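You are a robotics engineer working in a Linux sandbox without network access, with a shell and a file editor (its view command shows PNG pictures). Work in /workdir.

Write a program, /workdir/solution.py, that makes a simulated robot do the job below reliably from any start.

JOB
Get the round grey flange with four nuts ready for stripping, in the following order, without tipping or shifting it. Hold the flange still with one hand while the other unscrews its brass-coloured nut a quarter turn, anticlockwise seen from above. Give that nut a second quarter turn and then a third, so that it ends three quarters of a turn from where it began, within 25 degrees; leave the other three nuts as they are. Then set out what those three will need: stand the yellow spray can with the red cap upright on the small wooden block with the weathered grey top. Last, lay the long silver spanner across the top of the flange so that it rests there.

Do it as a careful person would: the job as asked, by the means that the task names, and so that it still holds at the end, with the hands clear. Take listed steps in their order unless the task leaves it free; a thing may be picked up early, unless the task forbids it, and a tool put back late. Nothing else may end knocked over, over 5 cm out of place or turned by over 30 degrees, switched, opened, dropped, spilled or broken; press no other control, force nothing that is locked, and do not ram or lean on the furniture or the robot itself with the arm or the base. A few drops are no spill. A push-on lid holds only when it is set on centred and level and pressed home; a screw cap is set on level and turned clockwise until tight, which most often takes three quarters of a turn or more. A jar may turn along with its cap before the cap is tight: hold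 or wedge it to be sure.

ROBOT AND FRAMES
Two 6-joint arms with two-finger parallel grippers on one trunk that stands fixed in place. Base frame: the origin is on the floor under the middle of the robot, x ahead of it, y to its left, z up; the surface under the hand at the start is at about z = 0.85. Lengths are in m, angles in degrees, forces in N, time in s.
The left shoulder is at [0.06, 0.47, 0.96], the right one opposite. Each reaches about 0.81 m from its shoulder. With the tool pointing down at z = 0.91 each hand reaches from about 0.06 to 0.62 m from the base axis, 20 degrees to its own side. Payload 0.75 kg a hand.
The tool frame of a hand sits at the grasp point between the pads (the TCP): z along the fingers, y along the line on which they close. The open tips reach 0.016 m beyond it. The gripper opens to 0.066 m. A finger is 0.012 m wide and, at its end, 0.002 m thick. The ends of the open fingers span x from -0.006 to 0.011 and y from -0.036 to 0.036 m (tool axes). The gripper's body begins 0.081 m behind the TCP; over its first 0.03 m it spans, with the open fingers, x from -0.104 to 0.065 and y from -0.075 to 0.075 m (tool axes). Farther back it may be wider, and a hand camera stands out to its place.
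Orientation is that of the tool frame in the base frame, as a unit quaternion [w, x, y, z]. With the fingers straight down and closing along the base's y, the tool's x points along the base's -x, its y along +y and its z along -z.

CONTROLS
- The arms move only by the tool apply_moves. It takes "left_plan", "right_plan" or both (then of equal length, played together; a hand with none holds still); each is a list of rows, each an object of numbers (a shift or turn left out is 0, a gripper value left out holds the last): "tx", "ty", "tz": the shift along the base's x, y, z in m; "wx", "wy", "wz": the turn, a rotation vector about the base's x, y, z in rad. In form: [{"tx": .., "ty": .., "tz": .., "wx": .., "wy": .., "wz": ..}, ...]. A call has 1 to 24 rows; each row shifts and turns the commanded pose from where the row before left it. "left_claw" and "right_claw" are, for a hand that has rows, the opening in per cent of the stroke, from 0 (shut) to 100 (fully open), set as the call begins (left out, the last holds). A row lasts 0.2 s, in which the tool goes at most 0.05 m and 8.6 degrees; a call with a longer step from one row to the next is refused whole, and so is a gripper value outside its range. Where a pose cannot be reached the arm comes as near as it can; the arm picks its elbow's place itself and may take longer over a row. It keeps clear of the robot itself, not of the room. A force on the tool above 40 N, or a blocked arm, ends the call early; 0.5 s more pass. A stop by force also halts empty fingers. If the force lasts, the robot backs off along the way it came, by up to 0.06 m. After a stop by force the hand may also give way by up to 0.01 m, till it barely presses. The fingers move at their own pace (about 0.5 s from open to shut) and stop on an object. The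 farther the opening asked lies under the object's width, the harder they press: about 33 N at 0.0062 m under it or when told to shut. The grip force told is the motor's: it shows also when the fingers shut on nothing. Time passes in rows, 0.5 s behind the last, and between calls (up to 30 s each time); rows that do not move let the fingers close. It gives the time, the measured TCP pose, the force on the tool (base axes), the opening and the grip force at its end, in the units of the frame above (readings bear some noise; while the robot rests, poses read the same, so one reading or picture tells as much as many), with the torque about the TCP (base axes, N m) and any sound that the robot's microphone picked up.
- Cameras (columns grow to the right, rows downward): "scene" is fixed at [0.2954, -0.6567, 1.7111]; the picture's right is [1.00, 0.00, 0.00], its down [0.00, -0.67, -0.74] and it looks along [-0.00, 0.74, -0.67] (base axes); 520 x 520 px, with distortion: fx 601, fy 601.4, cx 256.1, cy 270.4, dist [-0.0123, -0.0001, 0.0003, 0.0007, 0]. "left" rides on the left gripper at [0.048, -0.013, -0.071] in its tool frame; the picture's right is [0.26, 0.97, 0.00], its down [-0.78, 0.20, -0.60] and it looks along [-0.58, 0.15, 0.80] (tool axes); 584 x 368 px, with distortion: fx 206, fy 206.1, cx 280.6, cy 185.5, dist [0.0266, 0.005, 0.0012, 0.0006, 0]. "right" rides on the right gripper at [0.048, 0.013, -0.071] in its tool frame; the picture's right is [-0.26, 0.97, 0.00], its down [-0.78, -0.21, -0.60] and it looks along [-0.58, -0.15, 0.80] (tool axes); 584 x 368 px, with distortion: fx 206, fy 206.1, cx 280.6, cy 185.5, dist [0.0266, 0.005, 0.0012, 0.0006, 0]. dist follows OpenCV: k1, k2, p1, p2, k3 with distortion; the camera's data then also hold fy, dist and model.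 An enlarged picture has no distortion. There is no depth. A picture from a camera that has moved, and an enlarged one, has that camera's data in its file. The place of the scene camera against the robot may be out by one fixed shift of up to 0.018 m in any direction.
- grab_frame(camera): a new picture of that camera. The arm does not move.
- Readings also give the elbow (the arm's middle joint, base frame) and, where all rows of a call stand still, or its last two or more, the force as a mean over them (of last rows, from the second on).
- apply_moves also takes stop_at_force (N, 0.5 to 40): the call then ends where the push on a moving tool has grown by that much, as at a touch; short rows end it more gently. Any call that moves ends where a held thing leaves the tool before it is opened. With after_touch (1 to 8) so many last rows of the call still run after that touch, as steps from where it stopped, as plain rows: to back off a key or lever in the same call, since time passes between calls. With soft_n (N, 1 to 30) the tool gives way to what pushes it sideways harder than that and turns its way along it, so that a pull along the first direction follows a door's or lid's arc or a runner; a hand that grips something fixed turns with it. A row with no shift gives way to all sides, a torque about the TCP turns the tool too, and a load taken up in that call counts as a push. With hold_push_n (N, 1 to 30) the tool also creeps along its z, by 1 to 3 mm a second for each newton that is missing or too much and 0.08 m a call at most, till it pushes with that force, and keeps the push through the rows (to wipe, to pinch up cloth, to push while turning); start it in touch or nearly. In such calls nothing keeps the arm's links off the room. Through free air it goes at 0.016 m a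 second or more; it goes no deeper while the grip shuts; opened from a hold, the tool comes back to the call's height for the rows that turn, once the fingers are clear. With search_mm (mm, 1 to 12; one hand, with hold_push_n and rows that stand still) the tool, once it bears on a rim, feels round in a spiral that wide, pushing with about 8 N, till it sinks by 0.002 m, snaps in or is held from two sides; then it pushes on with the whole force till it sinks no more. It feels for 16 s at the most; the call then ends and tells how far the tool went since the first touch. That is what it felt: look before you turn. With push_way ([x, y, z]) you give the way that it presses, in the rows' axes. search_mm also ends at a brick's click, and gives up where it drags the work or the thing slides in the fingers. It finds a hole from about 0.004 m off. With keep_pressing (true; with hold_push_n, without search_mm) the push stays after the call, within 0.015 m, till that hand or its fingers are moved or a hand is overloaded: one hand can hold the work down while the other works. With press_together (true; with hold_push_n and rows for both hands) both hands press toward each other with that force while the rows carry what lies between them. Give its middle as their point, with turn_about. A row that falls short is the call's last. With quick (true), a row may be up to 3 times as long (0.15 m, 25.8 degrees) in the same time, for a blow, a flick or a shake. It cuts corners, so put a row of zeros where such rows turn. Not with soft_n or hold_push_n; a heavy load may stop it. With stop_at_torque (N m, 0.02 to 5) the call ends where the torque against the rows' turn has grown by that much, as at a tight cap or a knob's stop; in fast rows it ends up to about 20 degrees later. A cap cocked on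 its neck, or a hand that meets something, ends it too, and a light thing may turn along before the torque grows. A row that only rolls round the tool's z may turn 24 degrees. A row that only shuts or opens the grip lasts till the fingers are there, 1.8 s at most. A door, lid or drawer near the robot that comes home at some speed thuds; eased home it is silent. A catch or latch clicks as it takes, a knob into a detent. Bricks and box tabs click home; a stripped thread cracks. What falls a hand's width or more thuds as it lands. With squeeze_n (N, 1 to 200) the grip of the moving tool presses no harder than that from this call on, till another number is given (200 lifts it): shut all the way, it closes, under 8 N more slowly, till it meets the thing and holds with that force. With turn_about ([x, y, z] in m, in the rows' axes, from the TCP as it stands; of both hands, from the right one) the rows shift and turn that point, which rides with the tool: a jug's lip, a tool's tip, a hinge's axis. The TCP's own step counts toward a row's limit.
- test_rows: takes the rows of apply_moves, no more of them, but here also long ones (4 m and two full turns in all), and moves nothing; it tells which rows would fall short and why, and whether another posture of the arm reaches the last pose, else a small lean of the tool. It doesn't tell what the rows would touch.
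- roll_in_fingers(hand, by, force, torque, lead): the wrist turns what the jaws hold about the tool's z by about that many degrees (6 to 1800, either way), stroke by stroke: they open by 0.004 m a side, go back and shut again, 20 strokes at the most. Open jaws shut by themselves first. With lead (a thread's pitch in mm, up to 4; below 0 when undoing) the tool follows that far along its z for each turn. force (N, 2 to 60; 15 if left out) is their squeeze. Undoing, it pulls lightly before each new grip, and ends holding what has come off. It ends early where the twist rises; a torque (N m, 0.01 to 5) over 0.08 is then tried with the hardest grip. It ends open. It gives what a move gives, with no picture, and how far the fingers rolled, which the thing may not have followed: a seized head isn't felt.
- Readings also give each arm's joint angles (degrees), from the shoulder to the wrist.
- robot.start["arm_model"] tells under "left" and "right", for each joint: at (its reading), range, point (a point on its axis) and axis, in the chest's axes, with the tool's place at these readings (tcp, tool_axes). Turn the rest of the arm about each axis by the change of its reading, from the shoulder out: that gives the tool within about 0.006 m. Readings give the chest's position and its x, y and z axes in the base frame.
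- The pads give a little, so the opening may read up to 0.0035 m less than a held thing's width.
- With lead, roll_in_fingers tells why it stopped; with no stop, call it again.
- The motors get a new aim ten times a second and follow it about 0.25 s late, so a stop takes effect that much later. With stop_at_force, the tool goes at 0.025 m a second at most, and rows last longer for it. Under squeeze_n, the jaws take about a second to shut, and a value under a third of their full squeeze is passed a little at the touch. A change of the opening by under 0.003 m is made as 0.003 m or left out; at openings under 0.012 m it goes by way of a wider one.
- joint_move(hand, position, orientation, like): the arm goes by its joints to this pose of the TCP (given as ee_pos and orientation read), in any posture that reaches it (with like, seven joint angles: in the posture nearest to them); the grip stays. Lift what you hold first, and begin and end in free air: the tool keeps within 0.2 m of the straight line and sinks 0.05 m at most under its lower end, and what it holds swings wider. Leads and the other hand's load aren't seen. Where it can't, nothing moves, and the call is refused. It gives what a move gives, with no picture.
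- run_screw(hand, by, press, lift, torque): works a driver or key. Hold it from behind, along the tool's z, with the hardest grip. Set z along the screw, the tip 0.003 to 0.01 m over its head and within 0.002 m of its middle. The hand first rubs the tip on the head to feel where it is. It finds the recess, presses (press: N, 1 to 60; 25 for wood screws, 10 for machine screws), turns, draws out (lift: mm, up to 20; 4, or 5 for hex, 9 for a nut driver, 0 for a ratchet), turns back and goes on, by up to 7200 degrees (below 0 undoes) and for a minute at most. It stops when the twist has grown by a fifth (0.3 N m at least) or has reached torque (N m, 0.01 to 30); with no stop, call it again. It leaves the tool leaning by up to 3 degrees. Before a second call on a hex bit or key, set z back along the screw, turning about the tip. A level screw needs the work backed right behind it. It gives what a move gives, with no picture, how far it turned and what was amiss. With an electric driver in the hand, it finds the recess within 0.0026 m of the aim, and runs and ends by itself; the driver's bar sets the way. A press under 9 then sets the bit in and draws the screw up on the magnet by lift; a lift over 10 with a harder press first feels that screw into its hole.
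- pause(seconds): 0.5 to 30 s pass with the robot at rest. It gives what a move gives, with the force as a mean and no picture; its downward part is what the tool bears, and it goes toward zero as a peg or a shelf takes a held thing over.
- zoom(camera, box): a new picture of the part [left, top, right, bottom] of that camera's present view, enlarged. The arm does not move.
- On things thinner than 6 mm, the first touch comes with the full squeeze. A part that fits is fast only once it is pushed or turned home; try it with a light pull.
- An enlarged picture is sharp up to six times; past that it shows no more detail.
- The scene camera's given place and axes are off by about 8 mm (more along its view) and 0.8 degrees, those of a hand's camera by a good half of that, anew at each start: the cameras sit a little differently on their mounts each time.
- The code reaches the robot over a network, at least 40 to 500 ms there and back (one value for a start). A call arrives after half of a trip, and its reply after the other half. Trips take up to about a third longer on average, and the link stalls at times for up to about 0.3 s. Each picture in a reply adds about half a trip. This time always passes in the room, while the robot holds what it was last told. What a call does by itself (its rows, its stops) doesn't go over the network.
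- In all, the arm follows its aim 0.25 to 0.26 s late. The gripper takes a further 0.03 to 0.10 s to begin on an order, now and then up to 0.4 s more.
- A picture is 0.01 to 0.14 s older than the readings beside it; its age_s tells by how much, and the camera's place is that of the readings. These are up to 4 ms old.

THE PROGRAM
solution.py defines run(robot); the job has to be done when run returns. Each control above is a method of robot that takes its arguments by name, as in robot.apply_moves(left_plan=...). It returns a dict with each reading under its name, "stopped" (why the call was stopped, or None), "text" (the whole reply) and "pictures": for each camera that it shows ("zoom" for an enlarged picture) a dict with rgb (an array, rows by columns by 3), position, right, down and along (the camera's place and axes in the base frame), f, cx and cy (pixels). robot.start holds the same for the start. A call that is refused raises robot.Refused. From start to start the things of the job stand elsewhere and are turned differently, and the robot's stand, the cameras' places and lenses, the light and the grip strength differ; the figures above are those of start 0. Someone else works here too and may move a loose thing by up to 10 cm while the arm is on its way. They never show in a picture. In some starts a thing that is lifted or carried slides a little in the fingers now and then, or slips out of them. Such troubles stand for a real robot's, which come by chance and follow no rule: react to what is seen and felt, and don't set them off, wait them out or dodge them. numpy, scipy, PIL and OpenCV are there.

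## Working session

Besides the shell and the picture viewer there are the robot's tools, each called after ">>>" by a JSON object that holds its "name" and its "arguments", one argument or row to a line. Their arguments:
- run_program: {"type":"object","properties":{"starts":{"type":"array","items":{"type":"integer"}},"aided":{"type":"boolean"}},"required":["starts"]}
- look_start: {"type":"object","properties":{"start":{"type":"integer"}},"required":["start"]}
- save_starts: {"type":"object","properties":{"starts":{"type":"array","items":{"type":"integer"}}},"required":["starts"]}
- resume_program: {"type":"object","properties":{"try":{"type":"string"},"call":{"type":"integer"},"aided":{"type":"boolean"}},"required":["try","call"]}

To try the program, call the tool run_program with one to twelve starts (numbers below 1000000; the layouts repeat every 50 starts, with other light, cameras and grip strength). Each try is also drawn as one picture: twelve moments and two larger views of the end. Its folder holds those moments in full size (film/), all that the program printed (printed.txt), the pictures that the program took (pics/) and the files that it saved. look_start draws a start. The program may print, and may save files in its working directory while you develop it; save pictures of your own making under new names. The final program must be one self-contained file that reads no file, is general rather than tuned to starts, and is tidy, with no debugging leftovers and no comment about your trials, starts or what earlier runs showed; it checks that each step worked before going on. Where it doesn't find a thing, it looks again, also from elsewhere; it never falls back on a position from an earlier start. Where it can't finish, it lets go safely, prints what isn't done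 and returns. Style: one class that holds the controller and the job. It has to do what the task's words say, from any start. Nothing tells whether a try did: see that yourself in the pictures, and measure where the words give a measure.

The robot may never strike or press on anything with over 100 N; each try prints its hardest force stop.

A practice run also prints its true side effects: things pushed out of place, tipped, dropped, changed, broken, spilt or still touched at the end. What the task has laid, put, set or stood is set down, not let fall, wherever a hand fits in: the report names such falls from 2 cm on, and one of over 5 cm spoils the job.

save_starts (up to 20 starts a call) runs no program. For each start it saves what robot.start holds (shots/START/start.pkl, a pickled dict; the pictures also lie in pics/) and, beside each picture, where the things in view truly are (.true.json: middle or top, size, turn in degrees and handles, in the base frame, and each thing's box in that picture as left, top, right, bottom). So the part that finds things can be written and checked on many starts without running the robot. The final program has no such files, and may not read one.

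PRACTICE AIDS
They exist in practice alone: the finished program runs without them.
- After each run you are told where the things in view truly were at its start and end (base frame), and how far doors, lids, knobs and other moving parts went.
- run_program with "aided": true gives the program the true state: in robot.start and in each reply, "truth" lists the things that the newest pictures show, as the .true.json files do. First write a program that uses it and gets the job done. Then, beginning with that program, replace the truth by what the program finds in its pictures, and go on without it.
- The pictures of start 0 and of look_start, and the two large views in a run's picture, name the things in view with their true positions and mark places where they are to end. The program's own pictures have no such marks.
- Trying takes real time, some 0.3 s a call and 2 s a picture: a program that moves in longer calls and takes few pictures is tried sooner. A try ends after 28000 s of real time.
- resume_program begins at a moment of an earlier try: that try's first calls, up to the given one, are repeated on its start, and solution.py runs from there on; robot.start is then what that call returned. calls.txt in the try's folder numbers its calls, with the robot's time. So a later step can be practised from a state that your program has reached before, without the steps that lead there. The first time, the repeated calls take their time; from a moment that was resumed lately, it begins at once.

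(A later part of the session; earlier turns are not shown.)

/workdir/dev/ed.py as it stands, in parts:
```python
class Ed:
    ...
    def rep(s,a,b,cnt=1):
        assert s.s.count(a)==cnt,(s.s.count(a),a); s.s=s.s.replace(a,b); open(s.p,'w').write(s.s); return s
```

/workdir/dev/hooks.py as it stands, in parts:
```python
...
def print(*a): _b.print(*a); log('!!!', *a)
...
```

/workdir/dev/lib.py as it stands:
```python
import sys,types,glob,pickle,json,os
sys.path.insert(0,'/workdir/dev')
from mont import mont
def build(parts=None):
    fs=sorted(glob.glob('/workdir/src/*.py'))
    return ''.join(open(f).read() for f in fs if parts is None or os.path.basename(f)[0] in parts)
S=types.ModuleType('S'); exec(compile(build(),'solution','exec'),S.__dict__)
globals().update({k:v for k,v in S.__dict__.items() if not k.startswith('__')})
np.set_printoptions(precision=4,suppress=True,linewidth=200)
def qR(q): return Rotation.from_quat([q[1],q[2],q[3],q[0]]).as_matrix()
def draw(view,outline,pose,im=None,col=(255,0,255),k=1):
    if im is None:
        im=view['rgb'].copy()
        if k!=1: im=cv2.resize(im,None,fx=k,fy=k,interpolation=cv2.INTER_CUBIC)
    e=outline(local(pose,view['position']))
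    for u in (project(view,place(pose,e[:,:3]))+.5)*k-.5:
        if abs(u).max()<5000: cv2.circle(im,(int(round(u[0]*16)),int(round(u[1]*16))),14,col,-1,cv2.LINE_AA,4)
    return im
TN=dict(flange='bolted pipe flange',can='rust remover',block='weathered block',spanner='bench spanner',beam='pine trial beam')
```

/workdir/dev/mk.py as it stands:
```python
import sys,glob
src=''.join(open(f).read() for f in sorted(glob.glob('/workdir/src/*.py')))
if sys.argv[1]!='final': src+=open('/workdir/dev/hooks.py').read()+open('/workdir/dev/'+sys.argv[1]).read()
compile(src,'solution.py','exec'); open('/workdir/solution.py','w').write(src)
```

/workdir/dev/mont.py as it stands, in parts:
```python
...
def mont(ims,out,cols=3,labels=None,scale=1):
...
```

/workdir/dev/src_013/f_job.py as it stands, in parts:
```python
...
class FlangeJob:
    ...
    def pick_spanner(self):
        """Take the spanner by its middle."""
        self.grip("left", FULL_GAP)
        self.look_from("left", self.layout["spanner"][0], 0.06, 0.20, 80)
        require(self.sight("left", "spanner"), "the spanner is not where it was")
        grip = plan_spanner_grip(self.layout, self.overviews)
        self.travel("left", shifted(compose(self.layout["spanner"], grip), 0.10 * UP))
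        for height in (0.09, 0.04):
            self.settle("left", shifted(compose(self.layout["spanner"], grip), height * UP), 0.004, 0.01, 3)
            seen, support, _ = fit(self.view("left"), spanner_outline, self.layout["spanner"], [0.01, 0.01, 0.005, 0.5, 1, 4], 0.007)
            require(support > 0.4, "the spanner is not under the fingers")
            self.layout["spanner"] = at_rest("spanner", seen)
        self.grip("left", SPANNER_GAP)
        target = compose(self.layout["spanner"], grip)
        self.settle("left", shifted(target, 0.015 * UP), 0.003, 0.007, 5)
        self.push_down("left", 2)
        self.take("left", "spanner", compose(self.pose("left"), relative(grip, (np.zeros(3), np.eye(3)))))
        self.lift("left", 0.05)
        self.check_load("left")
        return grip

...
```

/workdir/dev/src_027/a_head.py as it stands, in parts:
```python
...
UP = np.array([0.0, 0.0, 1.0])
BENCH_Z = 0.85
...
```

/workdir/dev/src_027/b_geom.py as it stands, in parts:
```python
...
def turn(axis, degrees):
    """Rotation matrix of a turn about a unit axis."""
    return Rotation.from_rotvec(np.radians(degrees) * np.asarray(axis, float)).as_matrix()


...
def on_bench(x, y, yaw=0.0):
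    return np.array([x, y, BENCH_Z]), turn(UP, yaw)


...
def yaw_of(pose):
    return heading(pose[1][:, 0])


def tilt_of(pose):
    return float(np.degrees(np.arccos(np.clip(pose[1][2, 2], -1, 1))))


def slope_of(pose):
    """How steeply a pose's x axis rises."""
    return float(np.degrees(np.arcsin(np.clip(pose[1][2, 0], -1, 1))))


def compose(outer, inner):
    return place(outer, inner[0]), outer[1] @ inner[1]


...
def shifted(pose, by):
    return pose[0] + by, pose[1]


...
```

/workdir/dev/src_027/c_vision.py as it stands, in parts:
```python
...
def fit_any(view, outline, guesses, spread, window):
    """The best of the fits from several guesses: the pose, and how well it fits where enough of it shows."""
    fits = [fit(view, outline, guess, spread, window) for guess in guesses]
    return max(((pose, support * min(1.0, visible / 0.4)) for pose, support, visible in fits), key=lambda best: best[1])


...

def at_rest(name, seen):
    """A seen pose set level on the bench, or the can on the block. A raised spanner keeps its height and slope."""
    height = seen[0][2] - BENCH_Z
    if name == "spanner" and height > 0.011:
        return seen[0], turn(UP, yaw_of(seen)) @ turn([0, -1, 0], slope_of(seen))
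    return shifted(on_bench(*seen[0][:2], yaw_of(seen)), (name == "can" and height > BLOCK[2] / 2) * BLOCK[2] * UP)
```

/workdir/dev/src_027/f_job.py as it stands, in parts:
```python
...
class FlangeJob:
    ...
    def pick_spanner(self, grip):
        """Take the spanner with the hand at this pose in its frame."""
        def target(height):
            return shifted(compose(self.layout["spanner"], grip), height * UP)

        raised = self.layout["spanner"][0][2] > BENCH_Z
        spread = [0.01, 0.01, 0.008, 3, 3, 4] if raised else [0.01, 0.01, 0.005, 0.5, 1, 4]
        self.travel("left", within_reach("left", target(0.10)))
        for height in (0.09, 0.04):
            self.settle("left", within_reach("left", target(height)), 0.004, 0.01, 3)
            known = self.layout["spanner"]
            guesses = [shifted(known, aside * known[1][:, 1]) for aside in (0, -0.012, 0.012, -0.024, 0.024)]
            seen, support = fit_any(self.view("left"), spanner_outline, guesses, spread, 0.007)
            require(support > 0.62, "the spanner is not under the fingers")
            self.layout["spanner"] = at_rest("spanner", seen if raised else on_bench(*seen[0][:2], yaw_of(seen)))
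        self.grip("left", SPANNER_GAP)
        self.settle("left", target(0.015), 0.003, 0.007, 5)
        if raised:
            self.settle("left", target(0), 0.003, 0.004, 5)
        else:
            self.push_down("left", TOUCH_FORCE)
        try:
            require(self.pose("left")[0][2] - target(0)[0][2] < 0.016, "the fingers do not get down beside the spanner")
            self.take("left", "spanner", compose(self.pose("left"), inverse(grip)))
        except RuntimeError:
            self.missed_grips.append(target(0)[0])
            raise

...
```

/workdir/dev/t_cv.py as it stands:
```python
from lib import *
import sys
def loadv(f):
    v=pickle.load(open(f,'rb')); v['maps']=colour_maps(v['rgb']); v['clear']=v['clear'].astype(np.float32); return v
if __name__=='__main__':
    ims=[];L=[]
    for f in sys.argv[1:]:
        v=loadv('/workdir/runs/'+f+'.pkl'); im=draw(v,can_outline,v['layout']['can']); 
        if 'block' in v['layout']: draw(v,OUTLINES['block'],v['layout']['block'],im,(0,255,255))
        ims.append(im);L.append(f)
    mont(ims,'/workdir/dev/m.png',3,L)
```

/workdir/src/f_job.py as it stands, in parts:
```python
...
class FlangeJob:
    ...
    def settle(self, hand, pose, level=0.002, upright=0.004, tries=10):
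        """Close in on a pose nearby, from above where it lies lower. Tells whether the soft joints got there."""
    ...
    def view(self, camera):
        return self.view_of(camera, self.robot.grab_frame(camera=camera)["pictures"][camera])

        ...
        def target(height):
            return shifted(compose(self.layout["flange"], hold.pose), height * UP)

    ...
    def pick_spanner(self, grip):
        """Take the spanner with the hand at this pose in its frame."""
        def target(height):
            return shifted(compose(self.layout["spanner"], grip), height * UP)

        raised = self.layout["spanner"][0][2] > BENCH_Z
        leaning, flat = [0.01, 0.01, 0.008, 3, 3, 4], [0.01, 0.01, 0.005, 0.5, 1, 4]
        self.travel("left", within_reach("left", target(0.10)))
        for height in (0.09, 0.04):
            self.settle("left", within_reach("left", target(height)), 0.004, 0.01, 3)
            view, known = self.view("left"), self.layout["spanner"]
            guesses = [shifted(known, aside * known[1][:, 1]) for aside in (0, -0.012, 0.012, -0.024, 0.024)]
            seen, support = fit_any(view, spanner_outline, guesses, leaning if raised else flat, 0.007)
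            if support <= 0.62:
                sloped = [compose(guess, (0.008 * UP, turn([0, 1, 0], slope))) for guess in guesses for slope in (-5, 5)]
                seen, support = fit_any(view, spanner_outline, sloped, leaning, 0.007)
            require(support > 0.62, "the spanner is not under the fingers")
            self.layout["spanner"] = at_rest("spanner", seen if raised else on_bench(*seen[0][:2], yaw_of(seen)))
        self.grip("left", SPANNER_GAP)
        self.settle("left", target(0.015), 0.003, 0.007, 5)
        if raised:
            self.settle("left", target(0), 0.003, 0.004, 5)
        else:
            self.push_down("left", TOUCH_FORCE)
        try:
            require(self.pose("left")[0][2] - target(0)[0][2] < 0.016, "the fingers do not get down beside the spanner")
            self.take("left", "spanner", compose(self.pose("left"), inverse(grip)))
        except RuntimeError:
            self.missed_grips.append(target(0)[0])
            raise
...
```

```bash
cd /workdir/dev; cat > t_lean.py <<'EOF'
from t_cv import *
import time
ims=[];L=[]
for f in ['v107','v111','v114','v154','v167']:
    v=loadv(f'/workdir/runs/027_start70/{f}_left.pkl'); known=v['layout']['spanner']
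    guesses=[shifted(known, aside*known[1][:,1]) for aside in (0,-0.012,0.012,-0.024,0.024)]
    leaning = [0.01, 0.01, 0.008, 3, 3, 4]
    out=[]
    for name,g,s in [('a',[compose(g,(h*UP,turn([0,1,0],sl))) for g in guesses[:3] for sl in (-6,6) for h in (0.015,)],leaning),
                     ('b',[compose(g,(h*UP,turn([0,1,0],sl))) for g in guesses[:3] for sl in (-6,6) for h in (0.015,)],[0.01,0.01,0.01,6,6,4]),
                     ('c',[compose(g,(h*UP,turn([0,1,0],sl))) for g in guesses[:3] for sl in (-8,-4,4,8) for h in (0.008,0.02)],[0.01,0.01,0.01,6,6,4])]:
        t=time.time();seen,sup=fit_any(v,spanner_outline,g,s,0.007); out.append((name,np.round(seen[0],3).tolist(),round(yaw_of(seen)),round(slope_of(seen),1),round(sup,2),round(time.time()-t,1)))
    print(f,np.round(known[0],3),out)
    ims.append(draw(v,spanner_outline,seen));L.append(f)
mont(ims,'/workdir/dev/m.png',2,L)
EOF
OMP_NUM_THREADS=1 python3 t_lean.py
```

```text
v107 [0.461 0.265 0.85 ] [('a', [0.462, 0.256, 0.866], 18, 4.9, 0.84, 0.1), ('b', [0.461, 0.259, 0.875], 20, 8.3, 0.78, 0.1), ('c', [0.462, 0.257, 0.868], 18, 3.2, 0.86, 0.4)]
v111 [0.463 0.253 0.85 ] [('a', [0.466, 0.256, 0.869], 19, 5.3, 0.92, 0.1), ('b', [0.466, 0.256, 0.869], 19, 5.3, 0.92, 0.1), ('c', [0.466, 0.256, 0.869], 19, 5.2, 0.92, 0.4)]
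v114 [0.466 0.257 0.85 ] [('a', [0.465, 0.257, 0.868], 19, 6.0, 0.95, 0.1), ('b', [0.465, 0.257, 0.868], 19, 6.0, 0.95, 0.1), ('c', [0.465, 0.257, 0.868], 19, 5.9, 0.95, 0.4)]
v154 [0.459 0.254 0.85 ] [('a', [0.462, 0.255, 0.871], -161, -6.6, 0.81, 0.1), ('b', [0.455, 0.253, 0.871], -161, -8.1, 0.82, 0.1), ('c', [0.455, 0.252, 0.871], -161, -8.1, 0.83, 0.4)]
v167 [0.464 0.252 0.85 ] [('a', [0.466, 0.257, 0.868], 19, 5.4, 0.96, 0.1), ('b', [0.466, 0.257, 0.868], 19, 5.4, 0.96, 0.1), ('c', [0.466, 0.257, 0.868], 19, 5.5, 0.96, 0.4)]
```

View /workdir/dev/m.png

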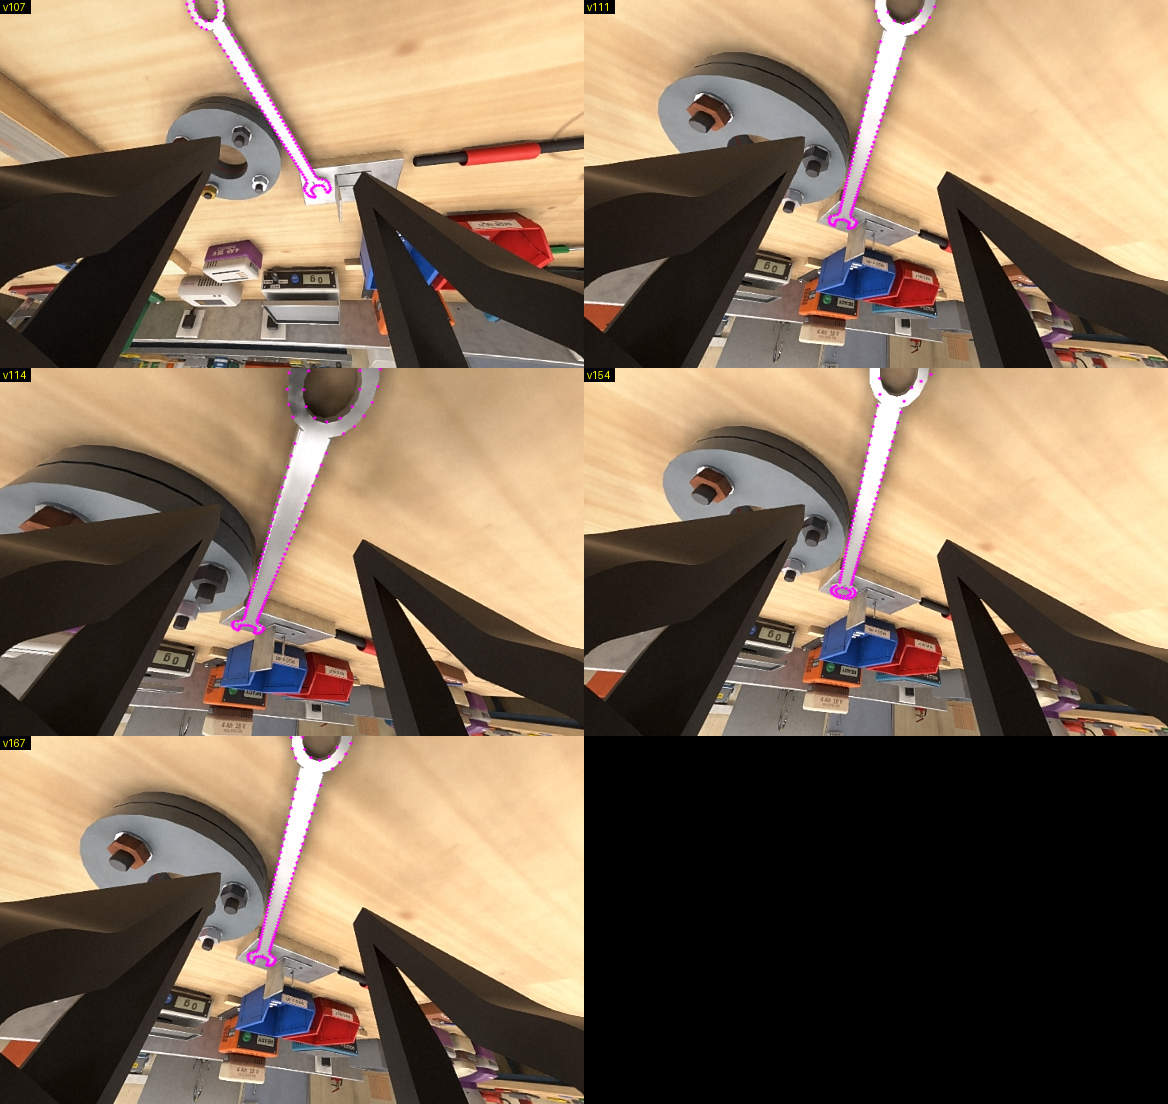

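```bash
cd /workdir/dev; cp src_027/f_job.py ../src/f_job.py; cat > /tmp/e2.py <<'EOF'
from ed import Ed
e=Ed('src/c_vision.py')
e.rep('''def at_rest(name, seen):''','''def refit_spanner(view, known):
    """The spanner's pose close to a known one, and how well that fits. One of its ends may lie on something."""
    guesses = [shifted(known, aside * known[1][:, 1]) for aside in (0, -0.012, 0.012, -0.024, 0.024)]
    loose = [0.01, 0.01, 0.008, 3, 3, 4]
    if known[0][2] > BENCH_Z:
        return fit_any(view, spanner_outline, guesses, loose, 0.007)
    flat, support = fit_any(view, spanner_outline, guesses, [0.01, 0.01, 0.005, 0.5, 1, 4], 0.007)
    guesses = [compose(guess, (0.015 * UP, turn([0, 1, 0], slope))) for guess in guesses[:3] for slope in (-6, 6)]
    propped, its_support = fit_any(view, spanner_outline, guesses, loose, 0.007)
    if its_support > support + 0.15 and abs(slope_of(propped)) > 3.5:
        return propped, its_support
    return on_bench(*flat[0][:2], yaw_of(flat)), support


def at_rest(name, seen):''')
e=Ed('src/f_job.py')
e.rep('''        raised = self.layout["spanner"][0][2] > BENCH_Z
        spread = [0.01, 0.01, 0.008, 3, 3, 4] if raised else [0.01, 0.01, 0.005, 0.5, 1, 4]
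''','')
e.rep('''            known = self.layout["spanner"]
            guesses = [shifted(known, aside * known[1][:, 1]) for aside in (0, -0.012, 0.012, -0.024, 0.024)]
            seen, support = fit_any(self.view("left"), spanner_outline, guesses, spread, 0.007)
''','''            seen, support = refit_spanner(self.view("left"), self.layout["spanner"])
''')
e.rep('''at_rest("spanner", seen if raised else on_bench(*seen[0][:2], yaw_of(seen)))''','''at_rest("spanner", seen)''')
e.rep('''        if raised:
            self.settle("left", target(0), 0.003, 0.004, 5)''','''        if self.layout["spanner"][0][2] > BENCH_Z:
            self.settle("left", target(0), 0.003, 0.004, 5)''')
EOF
PYTHONPATH=. python3 /tmp/e2.py; awk 'length>120' ../src/*.py; cat t_sptruth.py; cat hooks.py | head -80
```

```text
import glob,pickle,sys,os
last=None
for f in sorted(glob.glob(f'/workdir/runs/{sys.argv[1]}/v*.pkl')):
    v=pickle.load(open(f,'rb')); t=v['truth'].get('bench spanner',{}); k=(tuple(t.get('centre',[])),t.get('yaw'),t.get('tilt'))
    if k!=last: print(os.path.basename(f)[:-4],*k,'gap',round(v['gaps']['left']*1000),end=' | ')
    last=k


# ---- development hooks
import builtins as _b, pickle as _pk, time as _time
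np.set_printoptions(precision=4, suppress=True, linewidth=200)
_LOG = open('log.txt', 'w')
_CALLS = open('calls.pkl', 'wb')
def log(*a): _b.print(*a, file=_LOG, flush=True)
def mm(v, d=1): return '[' + ' '.join(f'{x * 1000:.{d}f}' for x in v) + ']'
def ls(v, d=0): return '[' + ' '.join(f'{x:.{d}f}' for x in v) + ']'
class Proxy:
    def __init__(s, robot): s._r = robot; s.start = robot.start; s.Refused = robot.Refused; s.n = 0; s.job = None; s.truth = {}; s.note(robot.start); s.last = robot.start
    def note(s, r):
        for t in r.get('truth') or []: s.truth[t['name']] = t
    def __getattr__(s, name):
        def call(**kw):
            r = getattr(s._r, name)(**kw); s.n += 1; s.note(r)
            _pk.dump((s.n, name, kw, {k: v for k, v in r.items() if k not in ('pictures', 'truth')}), _CALLS); _CALLS.flush()
            if 'left_ee_pos' in r and s.job:
                for h in [h for h in HANDS if h + '_plan' in kw] or HANDS:
                    rows = kw.get(h + '_plan', []); d = np.sum([[q[k] for k in ROW_KEYS] for q in rows] + [STILL], axis=0)
                    p = np.array(r[h + '_ee_pos']); R = Rotation.from_quat(np.roll(r[h + '_orientation'], -1)).as_matrix(); o = 'left' if h == 'right' else 'right'
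                    log(f"#{s.n} t{r['t']:.0f} {h[0].upper()}{len(rows)}", *[f'{k}={round(v, 1) if isinstance(v, float) else v}' for k, v in kw.items() if not k.endswith(('_plan', '_way'))], mm(p), 'cmd', mm(d[:3]), f'{np.degrees(np.linalg.norm(d[3:])):.0f}d', 'err', mm(p - s.last[h + '_ee_pos'] - d[:3]),
                        'rot', f"{np.degrees(np.linalg.norm(rotvec(R @ s.job.aimed_axes[h].T))):.1f}", 'F', ls(r[h + '_force']), 'gap', round(r[h + '_finger_gap'] * 1000, 1), f"{r[h + '_gripper_force']:.0f}N", 'o', mm([r[o + '_ee_pos'][2]]), f"{r[o + '_force'][2]:.0f}", r['stopped'] or '')
                extra = [l for l in r['text'].split('\n') if l.strip() and not l.startswith(('left_', 'right_', 't:', 'chest')) and 'joints allow' not in l and not l.startswith('stops so far')]
                if extra: log('   ', ' | '.join(extra)[:400])
                s.last = r
            elif name == 'test_rows': log('test', r['text'][:300])
            return r
        return call
_view_of = FlangeJob.view_of
def view_of(self, camera, picture):
    v = _view_of(self, camera, picture); n = self.robot.n
    _pk.dump(dict({k: x for k, x in v.items() if k not in ('maps', 'clear')}, clear=v['clear'].astype(np.uint8), layout=dict(self.layout), tools={h: self.pose(h) for h in HANDS}, gaps={h: self.opening(h) for h in HANDS}, truth=dict(self.robot.truth)), open(f'v{n:03d}_{camera}.pkl', 'wb'))
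    log(f'  v{n:03d}_{camera}')
    return v
FlangeJob.view_of = view_of
def fmt(x):
    if isinstance(x, tuple) and len(x) == 2 and getattr(x[1], 'shape', 0) == (3, 3): return f'({mm(x[0])} yaw {yaw_of(x):.1f} tilt {tilt_of(x):.1f})'
    if isinstance(x, dict): return '{..}' if 'rgb' in x else '{' + ', '.join(f'{k}: {fmt(v)}' for k, v in x.items()) + '}'
    if isinstance(x, (tuple, list)): return '(' + ', '.join(fmt(y) for y in x[:6]) + ')'
    if isinstance(x, (float, np.floating)): return f'{x:.4g}'
    return str(x)
def trace(owner, name):
    f = owner[name] if isinstance(owner, dict) else getattr(owner, name)
    def g(*a, **k):
        r = f(*a, **k)
        log('  >', name, fmt([x for x in a if isinstance(x, (str, int, float))]), '->', fmt(r))
        if name == 'level': log('     skew', ls(np.degrees(rotvec(a[0].skew[a[1]])), 1), 'rise', mm([a[0].rise[a[1]]]))
        return r
    owner.__setitem__(name, g) if isinstance(owner, dict) else setattr(owner, name, g)
for _n in list(globals()):
    if _n in ('best_fit', 'face_brass', 'fit_nut', 'plan_hold', 'plan_spanner', 'plan_drag', 'hemmed_in'): trace(globals(), _n)
for _n in dir(FlangeJob):
    if _n.startswith(('calibrate', 'settle', 'level', 'sight_can', 'spanner_', 'bare_spot')): trace(FlangeJob, _n)
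def dev_job(robot):
    for c in (*HANDS, 'scene'):
        if c not in robot.start.setdefault('pictures', {}): robot.start['pictures'][c] = robot.grab_frame(camera=c)['pictures'][c]
    p = Proxy(robot); job = FlangeJob(p); p.job = job; return job
def print(*a): _b.print(*a); log('!!!', *a)
_count = FlangeJob.count_turn
def count_turn(self, nut):
    _count(self, nut); t = self.robot.truth.get('brass flange nut', {}).get('now')
    log(f'  = turned {self.turned:.1f} truth', t and round(t - 1080, 1), 'nut in tool', mm(local(self.pose('left'), place(nut[0], [0, 0, BRASS_TOP]))))
FlangeJob.count_turn = count_turn
def announce(name):
    f = getattr(FlangeJob, name)
    def g(*a, **k):
        log('==', name); return f(*a, **k)
    setattr(FlangeJob, name, g)
for _n in ('turn_nut', 'hold_flange', 'press_flange', 'stroke', 'pick_can', 'carry_can', 'put_down', 'put_back', 'set_can_aside', 'stand_can', 'pick_spanner', 'drag_spanner_free', 'let_go', 'lay_spanner', 'withdraw'): announce(_n)
_fit = fit
import sys as _sys
def fit(*a):
    r = _fit(*a)
    if _sys._getframe(1).f_locals.get('self') is not None and _sys._getframe(1).f_code.co_name not in ('<listcomp>', 'calibrate'): log('  > fit', fmt(r), 'moved', mm(r[0][0] - a[2][0]))
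    return r
_hold = FlangeJob.hold_flange
def hold_flange(self, hold):
    try: _hold(self, hold)
```

```bash
cd /workdir/dev; cat > t_lean2.py <<'EOF'
from t_cv import *
import re,collections
C=collections.Counter()
for d in sorted(glob.glob('/workdir/runs/02[2-7]_start*')):
    if not os.path.exists(d+'/log.txt'): continue
    L=open(d+'/log.txt').read().split('\n'); inpick=False
    for l in L:
        if l.startswith('=='): inpick=l.startswith('== pick_spanner')
        m=re.match(r'  (v\d+_left)',l)
        if m and inpick:
            v=loadv(f'{d}/{m[1]}.pkl')
            if v['gaps']['left']<0.03: continue
            t=v['truth'].get('bench spanner',{}); known=v['layout']['spanner']
            seen,sup=refit_spanner(v,known); r=at_rest('spanner',seen)
            truly=t['centre'][2]>0.858; got=r[0][2]>BENCH_Z; C[(truly,bool(known[0][2]>BENCH_Z),bool(got),sup>0.62)]+=1
            if truly!=got or sup<=.62: print(d[-11:],m[1],t['centre'],t.get('tilt'),np.round(known[0],3),np.round(seen[0],3),round(slope_of(seen),1),round(sup,2))
print('truly raised, known raised, got raised, ok',C)
EOF
OMP_NUM_THREADS=1 python3 t_lean2.py
```

```text
/022_start1 v215_left [0.286, 0.455, 0.853] 0 [0.36  0.462 0.85 ] [0.371 0.468 0.85 ] 0.0 0.06
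022_start32 v210_left [0.432, 0.346, 0.853] 0 [0.37  0.313 0.85 ] [0.37  0.314 0.85 ] 0.0 0.09
022_start34 v177_left [0.338, 0.109, 0.853] 0 [0.329 0.191 0.85 ] [0.33  0.191 0.85 ] 0.0 0.52
023_start52 v170_left [0.319, 0.342, 0.853] 0 [0.305 0.399 0.85 ] [0.328 0.379 0.85 ] 0.0 0.22
023_start53 v158_left [0.326, 0.505, 0.853] 0 [0.32  0.446 0.85 ] [0.328 0.458 0.85 ] 0.0 0.06
023_start57 v164_left [0.332, 0.285, 0.853] 0 [0.321 0.366 0.85 ] [0.323 0.351 0.85 ] 0.0 0.06
024_start66 v215_left [0.34, 0.169, 0.853] 0 [0.318 0.237 0.85 ] [0.331 0.236 0.85 ] 0.0 0.28
024_start73 v382_left [0.34, 0.471, 0.853] 0 [0.422 0.445 0.85 ] [0.404 0.447 0.85 ] 0.0 0.12
027_start52 v047_left [0.431, 0.244, 0.864] 170 [0.434 0.244 0.85 ] [0.434 0.246 0.85 ] 0.0 0.93
027_start52 v050_left [0.431, 0.244, 0.864] 170 [0.434 0.246 0.85 ] [0.436 0.246 0.85 ] 0.0 0.82
027_start63 v050_left [0.422, 0.213, 0.853] 180 [0.478 0.242 0.85 ] [0.472 0.241 0.85 ] 0.0 0.47
truly raised, known raised, got raised, ok Counter({(False, False, False, True): 115, (True, True, True, True): 44, (True, False, True, True): 11, (False, False, False, False): 9, (True, False, False, True): 2})
```

```bash
cd /workdir; python3 dev/mk.py drop.py
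```

```text
(no output)
```

>>> {"name": "run_program", "arguments": {
  "starts": [70,57,61],
  "aided": true
}}

```text
start 70: the program ran to its end; ended at 649 s after 292 calls; force stops 0; side effects: bench spanner was let fall 3 cm into its place; picture: runs/030_start70/film.png
truly, at the start (base frame, m): bolted pipe flange middle [0.501, 0.177, 0.867], turned -179.0 degrees; brass flange nut middle [0.54, 0.14, 0.896], turned to 1080.0 degrees (shut 0.0, open 1440.0); rust remover middle [0.392, -0.266, 0.967], turned 147.0 degrees; weathered block middle [0.418, -0.066, 0.87], turned 13.0 degrees; bench spanner middle [0.384, 0.341, 0.853], turned 90.0 degrees; rusty flange nut middle [0.464, 0.138, 0.891], turned to -0.0 degrees (shut 0.0, open 1440.0); black flange nut middle [0.462, 0.214, 0.891], turned to -0.0 degrees (shut 0.0, open 1440.0); nut collar middle [0.464, 0.138, 0.885], slid to -0.0 (shut -0.001, open 0.009); nut collar middle [0.462, 0.214, 0.885], slid to -0.0 (shut -0.001, open 0.009); nut collar middle [0.54, 0.14, 0.89], slid to 0.0053 (shut -0.001, open 0.009); zinc flange nut middle [0.538, 0.216, 0.891], turned to -0.0 degrees (shut 0.0, open 1440.0); nut collar middle [0.538, 0.216, 0.885], slid to -0.0 (shut -0.001, open 0.009); outer nail middle [0.59, -0.08, 0.93], slid to 0.0 (shut 0.0, open 0.03); inner nail middle [0.59, -0.15, 0.93], slid to 0.0 (shut 0.0, open 0.03); bracket with rivet middle [0.58, 0.34, 0.885], turned 90.0 degrees; pine trial beam middle [0.59, -0.24, 0.885], turned 90.0 degrees
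truly, at the end (base frame, m): bolted pipe flange middle [0.501, 0.177, 0.867], turned -179.0 degrees; brass flange nut middle [0.54, 0.14, 0.896], turned to 1080.0 degrees (shut 0.0, open 1440.0); rust remover middle [0.392, -0.266, 0.967], turned 147.0 degrees; weathered block middle [0.418, -0.066, 0.87], turned 13.0 degrees; bench spanner middle [0.49, 0.236, 0.894], turned 65.0 degrees; impact wrench socket middle [0.618, -0.672, 1.087], turned to 0.0 degrees (shut 0.0, open 360.0); black flange nut middle [0.462, 0.214, 0.891], turned to -0.0 degrees (shut 0.0, open 1440.0); nut collar middle [0.462, 0.214, 0.885], slid to -0.0 (shut -0.001, open 0.009); zinc flange nut middle [0.539, 0.216, 0.891], turned to -0.0 degrees (shut 0.0, open 1440.0); rusty flange nut middle [0.464, 0.138, 0.891], turned to 0.0 degrees (shut 0.0, open 1440.0); nut collar middle [0.539, 0.216, 0.885], slid to -0.0 (shut -0.001, open 0.009); nut collar middle [0.464, 0.138, 0.885], slid to -0.0 (shut -0.001, open 0.009); bracket with rivet middle [0.58, 0.34, 0.885], turned 90.0 degrees; trigger middle [0.691, -0.566, 1.029], slid to -0.0 (shut 0.0, open 0.008); impact driver chuck middle [0.656, -0.782, 1.087], turned to 0.0 degrees (shut 0.0, open 360.0); cable splice middle [0.56, 0.52, 0.857], turned 90.0 degrees
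truly, parts that move: brass flange nut turns from 0 (shut) to 1440 (open) degrees: 1080 at the start, 1080 to 1080 on the way, 1080 at the end; rusty flange nut turns from 0 (shut) to 1440 (open) degrees: -0 at the start, -0 to -0 on the way, 0 at the end; black flange nut turns from 0 (shut) to 1440 (open) degrees: -0 at the start, -0 to -0 on the way, -0 at the end; nut collar slides from -1 (shut) to 9 (open) mm: -0 at the start, -0 to 5.3 on the way, -0 at the end; zinc flange nut turns from 0 (shut) to 1440 (open) degrees: -0 at the start, -0 to -0 on the way, -0 at the end; outer nail slides from 0 (shut) to 30 (open) mm: 0 at the start, 0 to 0 on the way, 0 at the end; inner nail slides from 0 (shut) to 30 (open) mm: 0 at the start, 0 to 0 on the way, 0 at the end; trigger slides from 0 (shut) to 8 (open) mm: -0 at the start, -0 to -0 on the way, -0 at the end
Trouble: the spanner is not between the fingers.
cycle 0 True
cycle 1 True
Trouble: the spanner is not where it was.
Trouble: the spanner is not where it was.
Trouble: the spanner is not where it was.
Trouble: the spanner is not where it was.
Trouble: the spanner is not where it was.
Trouble: the spanner is not where it was.
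Trouble: the spanner is not where it was.
Trouble: the spanner is not where it was.
cycle 2 False

start 57: the program ran to its end; ended at 604 s after 308 calls; force stops 0; side effects: none; picture: runs/030_start57/film.png
truly, at the start (base frame, m): bolted pipe flange middle [0.553, 0.119, 0.867], turned 90.0 degrees; brass flange nut middle [0.515, 0.081, 0.896], turned to 1080.0 degrees (shut 0.0, open 1440.0); rust remover middle [0.42, -0.241, 0.967], turned -78.0 degrees; weathered block middle [0.396, -0.09, 0.87], turned -46.0 degrees; bench spanner middle [0.318, 0.364, 0.853], turned -7.0 degrees; rusty flange nut middle [0.515, 0.157, 0.891], turned to -0.0 degrees (shut 0.0, open 1440.0); inner nail middle [0.54, -0.1, 0.93], slid to 0.0 (shut 0.0, open 0.03); nut collar middle [0.515, 0.157, 0.885], slid to -0.0 (shut -0.001, open 0.009); outer nail middle [0.54, -0.03, 0.93], slid to 0.0 (shut 0.0, open 0.03); nut collar middle [0.515, 0.081, 0.89], slid to 0.0053 (shut -0.001, open 0.009); black screw middle [0.54, -0.19, 0.902], slid to 0.029 (shut 0.0, open 0.029); pine trial beam middle [0.54, -0.19, 0.885], turned 90.0 degrees; second brass screw middle [0.54, -0.27, 0.931], slid to 0.0 (shut 0.0, open 0.029); black flange nut middle [0.591, 0.157, 0.891], turned to -0.0 degrees (shut 0.0, open 1440.0); nut collar middle [0.591, 0.157, 0.885], slid to -0.0 (shut -0.001, open 0.009); zinc flange nut middle [0.591, 0.081, 0.891], turned to -0.0 degrees (shut 0.0, open 1440.0)
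truly, at the end (base frame, m): bolted pipe flange middle [0.553, 0.119, 0.867], turned 90.0 degrees; brass flange nut middle [0.515, 0.08, 0.896], turned to 1079.2 degrees (shut 0.0, open 1440.0); rust remover middle [0.42, -0.241, 0.967], turned -78.0 degrees; weathered block middle [0.396, -0.09, 0.87], turned -46.0 degrees; bench spanner middle [0.546, 0.118, 0.887], turned 1.0 degrees; impact wrench socket middle [0.568, -0.622, 1.087], turned to 0.0 degrees (shut 0.0, open 360.0); impact driver chuck middle [0.606, -0.732, 1.087], turned to 0.0 degrees (shut 0.0, open 360.0); trigger middle [0.641, -0.516, 1.029], slid to -0.0 (shut 0.0, open 0.008); trigger middle [0.641, -0.624, 1.029], slid to -0.0 (shut 0.0, open 0.008); first brass screw middle [0.54, -0.35, 0.931], slid to 0.0 (shut 0.0, open 0.029); bracket with rivet middle [0.53, 0.39, 0.885], turned 90.0 degrees; impact wrench middle [0.666, -0.625, 1.019], turned 178.0 degrees; cordless riveter middle [0.65, -0.515, 1.012], turned -179.0 degrees; trigger middle [0.641, -0.734, 1.029], slid to -0.0 (shut 0.0, open 0.008); cordless drill chuck middle [0.586, -0.838, 1.087], turned to 0.0 degrees (shut 0.0, open 360.0); direction switch middle [0.662, -0.741, 1.051], slid to 0.006 (shut -0.006, open 0.006)
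truly, parts that move: brass flange nut turns from 0 (shut) to 1440 (open) degrees: 1080 at the start, 1079.2 to 1080 on the way, 1079.2 at the end; rusty flange nut turns from 0 (shut) to 1440 (open) degrees: -0 at the start, -0 to -0 on the way, -0 at the end; inner nail slides from 0 (shut) to 30 (open) mm: 0 at the start, 0 to 0 on the way, 0 at the end; nut collar slides from -1 (shut) to 9 (open) mm: -0 at the start, -0 to 5.3 on the way, -0 at the end; outer nail slides from 0 (shut) to 30 (open) mm: 0 at the start, 0 to 0 on the way, 0 at the end; black screw slides from 0 (shut) to 29 (open) mm: 29 at the start, 29 to 29 on the way, 29 at the end; second brass screw slides from 0 (shut) to 29 (open) mm: 0 at the start, 0 to 0 on the way, 0 at the end; black flange nut turns from 0 (shut) to 1440 (open) degrees: -0 at the start, -0 to -0 on the way, -0 at the end
Trouble: the spanner is not between the fingers.
Trouble: the spanner is not under the fingers.
cycle 0 True
cycle 1 True
cycle 2 True
cycle 3 True

start 61: the program ran to its end; ended at 734 s after 367 calls; force stops 0; side effects: none; picture: runs/030_start61/film.png
truly, at the start (base frame, m): bolted pipe flange middle [0.54, 0.247, 0.867], turned -75.0 degrees; brass flange nut middle [0.567, 0.294, 0.896], turned to 1080.0 degrees (shut 0.0, open 1440.0); rust remover middle [0.388, -0.214, 0.967], turned -104.0 degrees; weathered block middle [0.333, 0.026, 0.87], turned -6.0 degrees; bench spanner middle [0.363, 0.356, 0.853], turned 100.0 degrees; impact wrench socket middle [0.568, -0.572, 1.087], turned to 0.0 degrees (shut 0.0, open 360.0); zinc flange nut middle [0.493, 0.274, 0.891], turned to -0.0 degrees (shut 0.0, open 1440.0); nut collar middle [0.493, 0.274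, 0.885], slid to -0.0 (shut -0.001, open 0.009); black flange nut middle [0.513, 0.2, 0.891], turned to -0.0 degrees (shut 0.0, open 1440.0); trigger middle [0.641, -0.466, 1.029], slid to -0.0 (shut 0.0, open 0.008); first brass screw middle [0.54, -0.3, 0.931], slid to 0.0 (shut 0.0, open 0.029); impact driver chuck middle [0.606, -0.682, 1.087], turned to 0.0 degrees (shut 0.0, open 360.0); trigger middle [0.641, -0.574, 1.029], slid to -0.0 (shut 0.0, open 0.008); outer nail middle [0.54, 0.02, 0.93], slid to 0.0 (shut 0.0, open 0.03); rusty flange nut middle [0.587, 0.22, 0.891], turned to -0.0 degrees (shut 0.0, open 1440.0); cordless riveter middle [0.65, -0.465, 1.012], turned -179.0 degrees
truly, at the end (base frame, m): bolted pipe flange middle [0.54, 0.247, 0.867], turned -75.0 degrees; brass flange nut middle [0.568, 0.293, 0.896], turned to 1080.1 degrees (shut 0.0, open 1440.0); rust remover middle [0.388, -0.214, 0.967], turned -104.0 degrees; weathered block middle [0.333, 0.026, 0.87], turned -6.0 degrees; bench spanner middle [0.544, 0.244, 0.887], turned -63.0 degrees; impact wrench socket middle [0.568, -0.572, 1.087], turned to 0.0 degrees (shut 0.0, open 360.0); impact driver chuck middle [0.606, -0.682, 1.087], turned to 0.0 degrees (shut 0.0, open 360.0); zinc flange nut middle [0.494, 0.274, 0.891], turned to -0.0 degrees (shut 0.0, open 1440.0); nut collar middle [0.494, 0.274, 0.885], slid to -0.0 (shut -0.001, open 0.009); trigger middle [0.641, -0.574, 1.029], slid to -0.0 (shut 0.0, open 0.008); cordless drill chuck middle [0.586, -0.788, 1.087], turned to 0.0 degrees (shut 0.0, open 360.0); trigger middle [0.641, -0.684, 1.029], slid to -0.0 (shut 0.0, open 0.008); impact wrench middle [0.666, -0.575, 1.019], turned 178.0 degrees; bracket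 with rivet middle [0.53, 0.44, 0.885], turned 90.0 degrees; black flange nut middle [0.513, 0.2, 0.891], turned to -0.0 degrees (shut 0.0, open 1440.0); nut collar middle [0.568, 0.293, 0.89], slid to 0.0053 (shut -0.001, open 0.009)
truly, parts that move: brass flange nut turns from 0 (shut) to 1440 (open) degrees: 1080 at the start, 1080 to 1080.1 on the way, 1080.1 at the end; impact wrench socket turns from 0 (shut) to 360 (open) degrees: 0 at the start, 0 to 0 on the way, 0 at the end; zinc flange nut turns from 0 (shut) to 1440 (open) degrees: -0 at the start, -0 to -0 on the way, -0 at the end; nut collar slides from -1 (shut) to 9 (open) mm: -0 at the start, -0 to 5.3 on the way, 5.3 at the end; black flange nut turns from 0 (shut) to 1440 (open) degrees: -0 at the start, -0 to -0 on the way, -0 at the end; trigger slides from 0 (shut) to 8 (open) mm: -0 at the start, -0 to -0 on the way, -0 at the end; first brass screw slides from 0 (shut) to 29 (open) mm: 0 at the start, 0 to 0 on the way, 0 at the end; impact driver chuck turns from 0 (shut) to 360 (open) degrees: 0 at the start, 0 to 0 on the way, 0 at the end
cycle 0 True
cycle 1 True
cycle 2 True
Trouble: the spanner is not where it was.
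Trouble: the spanner is not under the fingers.
Trouble: the spanner is not where it was.
Trouble: the spanner is not where it was.
Trouble: the spanner is not where it was.
Trouble: the spanner is not under the fingers.
cycle 3 True
```

```bash
cd /workdir/dev; python3 mk.py final; grep -n "@@\|!!!" ../runs/030_start70/log.txt | cut -c1-200; echo; grep -n "@@\|!!!" ../runs/030_start61/log.txt | cut -c1-200; echo; python3 t_sptruth.py 030_start70
```

```text
74:@@ dropped r 0.114 cross -44 ([0.401, 0.226, 0.853], 49.0, 0) flange ([0.501, 0.177, 0.867], -179.0, 0)
75:@@ recover
130:!!! Trouble: the spanner is not between the fingers.
213:@@ result True ([0.51, 0.177, 0.887], 2.0, 0) flange ([0.501, 0.177, 0.867], -179.0, 0)
214:!!! cycle 0 True
259:@@ dropped r 0.058 cross 86 ([0.454, 0.259, 0.865], 20.0, 175) flange ([0.501, 0.177, 0.867], -179.0, 0)
260:@@ recover
371:@@ result True ([0.5, 0.189, 0.887], 92.0, 180) flange ([0.501, 0.177, 0.867], -179.0, 0)
372:!!! cycle 1 True
418:@@ dropped r 0.068 cross 83 ([0.49, 0.236, 0.894], 65.0, 134) flange ([0.501, 0.177, 0.867], -179.0, 0)
419:@@ recover
441:!!! Trouble: the spanner is not where it was.
465:!!! Trouble: the spanner is not where it was.
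489:!!! Trouble: the spanner is not where it was.
513:!!! Trouble: the spanner is not where it was.
537:!!! Trouble: the spanner is not where it was.
561:!!! Trouble: the spanner is not where it was.
585:!!! Trouble: the spanner is not where it was.
609:!!! Trouble: the spanner is not where it was.
613:@@ result False ([0.49, 0.236, 0.894], 65.0, 134) flange ([0.501, 0.177, 0.867], -179.0, 0)
614:!!! cycle 2 False

74:@@ dropped r 0.032 cross -34 ([0.49, 0.231, 0.887], 157.0, 180) flange ([0.54, 0.247, 0.867], -75.0, 0)
75:@@ recover
154:@@ result True ([0.549, 0.234, 0.887], 117.0, 180) flange ([0.54, 0.247, 0.867], -75.0, 0)
155:!!! cycle 0 True
199:@@ dropped r 0.035 cross -83 ([0.52, 0.275, 0.887], -129.0, 180) flange ([0.54, 0.247, 0.867], -75.0, 0)
200:@@ recover
280:@@ result True ([0.542, 0.246, 0.887], 116.0, 180) flange ([0.54, 0.247, 0.867], -75.0, 0)
281:!!! cycle 1 True
329:@@ dropped r 0.108 cross 28 ([0.461, 0.319, 0.853], 89.0, 180) flange ([0.54, 0.247, 0.867], -75.0, 0)
330:@@ recover
402:@@ result True ([0.517, 0.247, 0.887], 2.0, 180) flange ([0.54, 0.247, 0.867], -75.0, 0)
403:!!! cycle 2 True
448:@@ dropped r 0.088 cross 48 ([0.481, 0.306, 0.864], 32.0, 171) flange ([0.54, 0.247, 0.867], -75.0, 0)
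449:@@ recover
469:!!! Trouble: the spanner is not where it was.
505:!!! Trouble: the spanner is not under the fingers.
530:!!! Trouble: the spanner is not where it was.
552:!!! Trouble: the spanner is not where it was.
574:!!! Trouble: the spanner is not where it was.
649:!!! Trouble: the spanner is not under the fingers.
726:@@ result True ([0.544, 0.244, 0.887], -63.0, 180) flange ([0.54, 0.247, 0.867], -75.0, 0)
727:!!! cycle 3 True

v000_left (0.384, 0.341, 0.853) 90.0 0 gap 66 | v034_scene (0.401, 0.226, 0.853) 49.0 0 gap 66 | v059_left (0.503, 0.177, 0.947) -94.0 1 gap 16 | v067_scene (0.5, 0.181, 0.887) -94.0 0 gap 66 | v090_left (0.511, 0.176, 0.954) 2.0 4 gap 16 | v104_left (0.51, 0.177, 0.887) 2.0 0 gap 66 | v132_scene (0.454, 0.259, 0.865) 20.0 175 gap 66 | v163_left (0.392, 0.258, 0.853) 21.0 180 gap 66 | v179_left (0.502, 0.182, 0.944) 91.0 178 gap 16 | v190_left (0.5, 0.189, 0.887) 92.0 180 gap 66 | v219_scene (0.49, 0.236, 0.894) 65.0 134 gap 66 | 
```

```bash
cd /workdir/dev; sed -n 419,441p ../runs/030_start70/log.txt | cut -c1-200; sed -n 449,470p ../runs/030_start61/log.txt | cut -c1-200;  sed -n 495,505p ../runs/030_start61/log.txt | cut -c1-200; for r in 70 61; do grep -B4 "!!! Trouble: the spanner is not \(where\|under\)" ../runs/030_start$r/log.txt | grep "  v" | tr -d '\n'; echo; done
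```

```text
@@ recover
== lay_spanner
  v220_scene
  > best_fit (flange, 0.8) -> ([501.4 182.8 848.2] yaw -0.0 tilt 0.4)
  v221_scene
  > fit (([502.1 180.9 850.0] yaw -0.0 tilt 0.7), 0.8938, 1) moved [0.7 -1.8 1.8]
  > face_brass () -> (([502.1 180.9 850.0] yaw -44.0 tilt 0.7), 2.571)
  > fit_nut () -> (([540.5 143.2 850.1] yaw -29.0 tilt 0.7), 0.9969)
  > best_fit (spanner, 0.8) -> None
  > best_fit (spanner, 6) -> ([493.1 241.0 890.9] yaw 63.3 tilt 9.0)
  = slope -2.6 in at_rest [493.1 241.0 890.9]
#222 t476 L13 [440.6 222.5 1130.0] cmd [134.2 -159.6 -31.0] 13d err [-2.9 3.2 0.5] rot 1.2 F [-15 10 -13] gap 65.6 0N o [1168.0] 0 
  v223_left
  > level (left) -> ([500.5 177.4 850.0] yaw -44.5 tilt 0.0)
     skew [0.3 -0.3 -4.8] rise [4.1]
  > level_on_flange (left, 0.06) -> True
  v224_left
#225 t478 L1 left_claw=100.0 [440.7 222.3 1130.3] cmd [0.0 0.0 0.0] 0d err [0.1 -0.2 0.3] rot 1.1 F [-13 10 -10] gap 65.6 0N o [1168.0] -0 
#226 t482 L13 [439.4 263.3 1035.3] cmd [-2.0 43.6 -84.4] 5d err [0.7 -2.6 -10.6] rot 2.4 F [16 -10 6] gap 65.6 0N o [1168.0] -0 
  v227_left
  > best_fit (spanner, 2) -> None
  > best_fit (spanner, 6) -> None
!!! Trouble: the spanner is not where it was.
@@ recover
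== lay_spanner
  v232_scene
  > best_fit (flange, 0.8) -> ([538.5 248.2 849.1] yaw 0.0 tilt 0.3)
  v233_scene
  > fit (([540.9 246.2 850.2] yaw 0.0 tilt 0.4), 0.8913, 1) moved [2.4 -2.0 1.2]
  > face_brass () -> (([540.9 246.2 850.2] yaw 60.0 tilt 0.4), 3.151)
  > fit_nut () -> (([567.7 293.1 850.2] yaw 76.4 tilt 0.4), 0.7049)
  > best_fit (spanner, 0.8) -> ([469.5 318.5 850.2] yaw 38.5 tilt 0.1)
#234 t467 L13 [471.6 278.7 1125.1] cmd [171.1 -103.3 -46.9] 5d err [-5.9 3.0 -3.1] rot 1.1 F [-15 7 -9] gap 65.6 0N o [1159.5] 0 
  v235_left
  > level (left) -> ([539.7 248.6 850.0] yaw 60.3 tilt 0.0)
     skew [0.1 1.3 1.1] rise [5.6]
  > level_on_flange (left, 0.06) -> True
  v236_left
#237 t468 L1 left_claw=100.0 [471.7 278.6 1125.4] cmd [0.0 0.0 0.0] 0d err [0.1 -0.1 0.3] rot 1.1 F [-13 6 -7] gap 65.6 0N o [1159.5] -1 
#238 t472 L13 [414.4 339.9 1040.2] cmd [-59.9 62.9 -81.0] 5d err [2.6 -1.6 -4.2] rot 1.7 F [15 -5 6] gap 65.6 0N o [1159.5] -0 
  v239_left
  > best_fit (spanner, 2) -> None
  > best_fit (spanner, 6) -> None
!!! Trouble: the spanner is not where it was.
== withdraw
  > plan_drag () -> (([-79.3 -0.0 17.7] yaw 180.0 tilt 154.0), [-0.085  0.     0.   ])
== pick_spanner
#250 t499 L13 [424.2 273.6 974.6] cmd [11.6 -67.1 -76.3] 53d err [-1.6 3.2 11.2] rot 0.7 F [1 -1 7] gap 65.6 0N o [1159.5] 1 
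#251 t501 L3 [425.5 270.2 956.8] cmd [1.6 -3.2 -17.3] 0d err [-0.3 -0.2 -0.5] rot 0.8 F [2 -0 8] gap 65.6 0N o [1159.5] -1 
  > settle (left, 0.004, 0.01, 3) -> True
  v252_left
#253 t503 L5 [427.0 270.1 919.0] cmd [2.7 1.6 -38.2] 2d err [-1.2 -1.7 0.4] rot 1.0 F [1 -2 7] gap 65.6 0N o [1159.5] 0 
#254 t504 L3 [429.1 271.8 905.8] cmd [1.2 1.7 -13.6] 0d err [0.9 0.0 0.4] rot 1.0 F [1 -3 8] gap 65.6 0N o [1159.5] -0 
  > settle (left, 0.004, 0.01, 3) -> True
  v255_left
!!! Trouble: the spanner is not under the fingers.
  v227_left  v236_left  v245_left  v254_left  v263_left  v272_left  v281_left  v290_left
  v239_left  v255_left  v267_left  v276_left  v285_left  v325_left
```

```bash
cd /workdir/dev; cat > t_lean3.py <<'EOF'
from t_cv import *
import time
ims=[];L=[]
for f in ['70/v227','70/v236','61/v239','61/v255','61/v267','61/v325']:
    v=loadv(f'/workdir/runs/030_start{f}_left.pkl'); known=v['layout']['spanner']
    t=v['truth']['bench spanner']
    level=(known[0]*[1,1,0]+[0,0,max(known[0][2],BENCH_Z+0.015)],turn(UP,yaw_of(known)))
    g=[compose(level,([0,aside,0],turn([0,1,0],sl)@turn([1,0,0],ro))) for aside in (0,-0.012,0.012,-0.024,0.024) for sl in (-7,0,7) for ro in (0,-40,40)]
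    t0=time.time();seen,sup=fit_any(v,spanner_outline,g,[0.01,0.01,0.01,6,6,6],0.007)
    print(f,t['centre'],t.get('yaw'),t.get('tilt'),'known',np.round(known[0],3),round(yaw_of(known)),'->',np.round(seen[0],3),round(yaw_of(seen)),round(slope_of(seen),1),round(tilt_of(seen)),round(sup,2),round(time.time()-t0,1))
    ims.append(draw(v,spanner_outline,seen));L.append(f)
mont(ims,'/workdir/dev/m.png',2,L)
EOF
OMP_NUM_THREADS=1 python3 t_lean3.py
```

```text
70/v227 [0.49, 0.236, 0.894] 65.0 134 known [0.492 0.237 0.891] 63 -> [0.49  0.234 0.883] 63 -7.4 43 0.61 0.8
70/v236 [0.49, 0.236, 0.894] 65.0 134 known [0.492 0.239 0.891] 63 -> [0.487 0.239 0.893] 65 -1.1 41 0.6 0.8
61/v239 [0.481, 0.306, 0.864] 32.0 171 known [0.468 0.321 0.85 ] 39 -> [0.481 0.308 0.863] 33 3.8 4 0.91 0.8
61/v255 [0.481, 0.306, 0.864] 32.0 171 known [0.495 0.315 0.85 ] 33 -> [0.49  0.312 0.865] 33 0.7 2 0.73 0.8
61/v267 [0.481, 0.306, 0.864] 32.0 171 known [0.468 0.32  0.85 ] 39 -> [0.481 0.307 0.863] 33 4.8 5 0.94 0.8
61/v325 [0.421, 0.301, 0.864] 32.0 170 known [0.418 0.297 0.871] 33 -> [0.413 0.302 0.86 ] 32 -1.0 3 0.55 0.9
```

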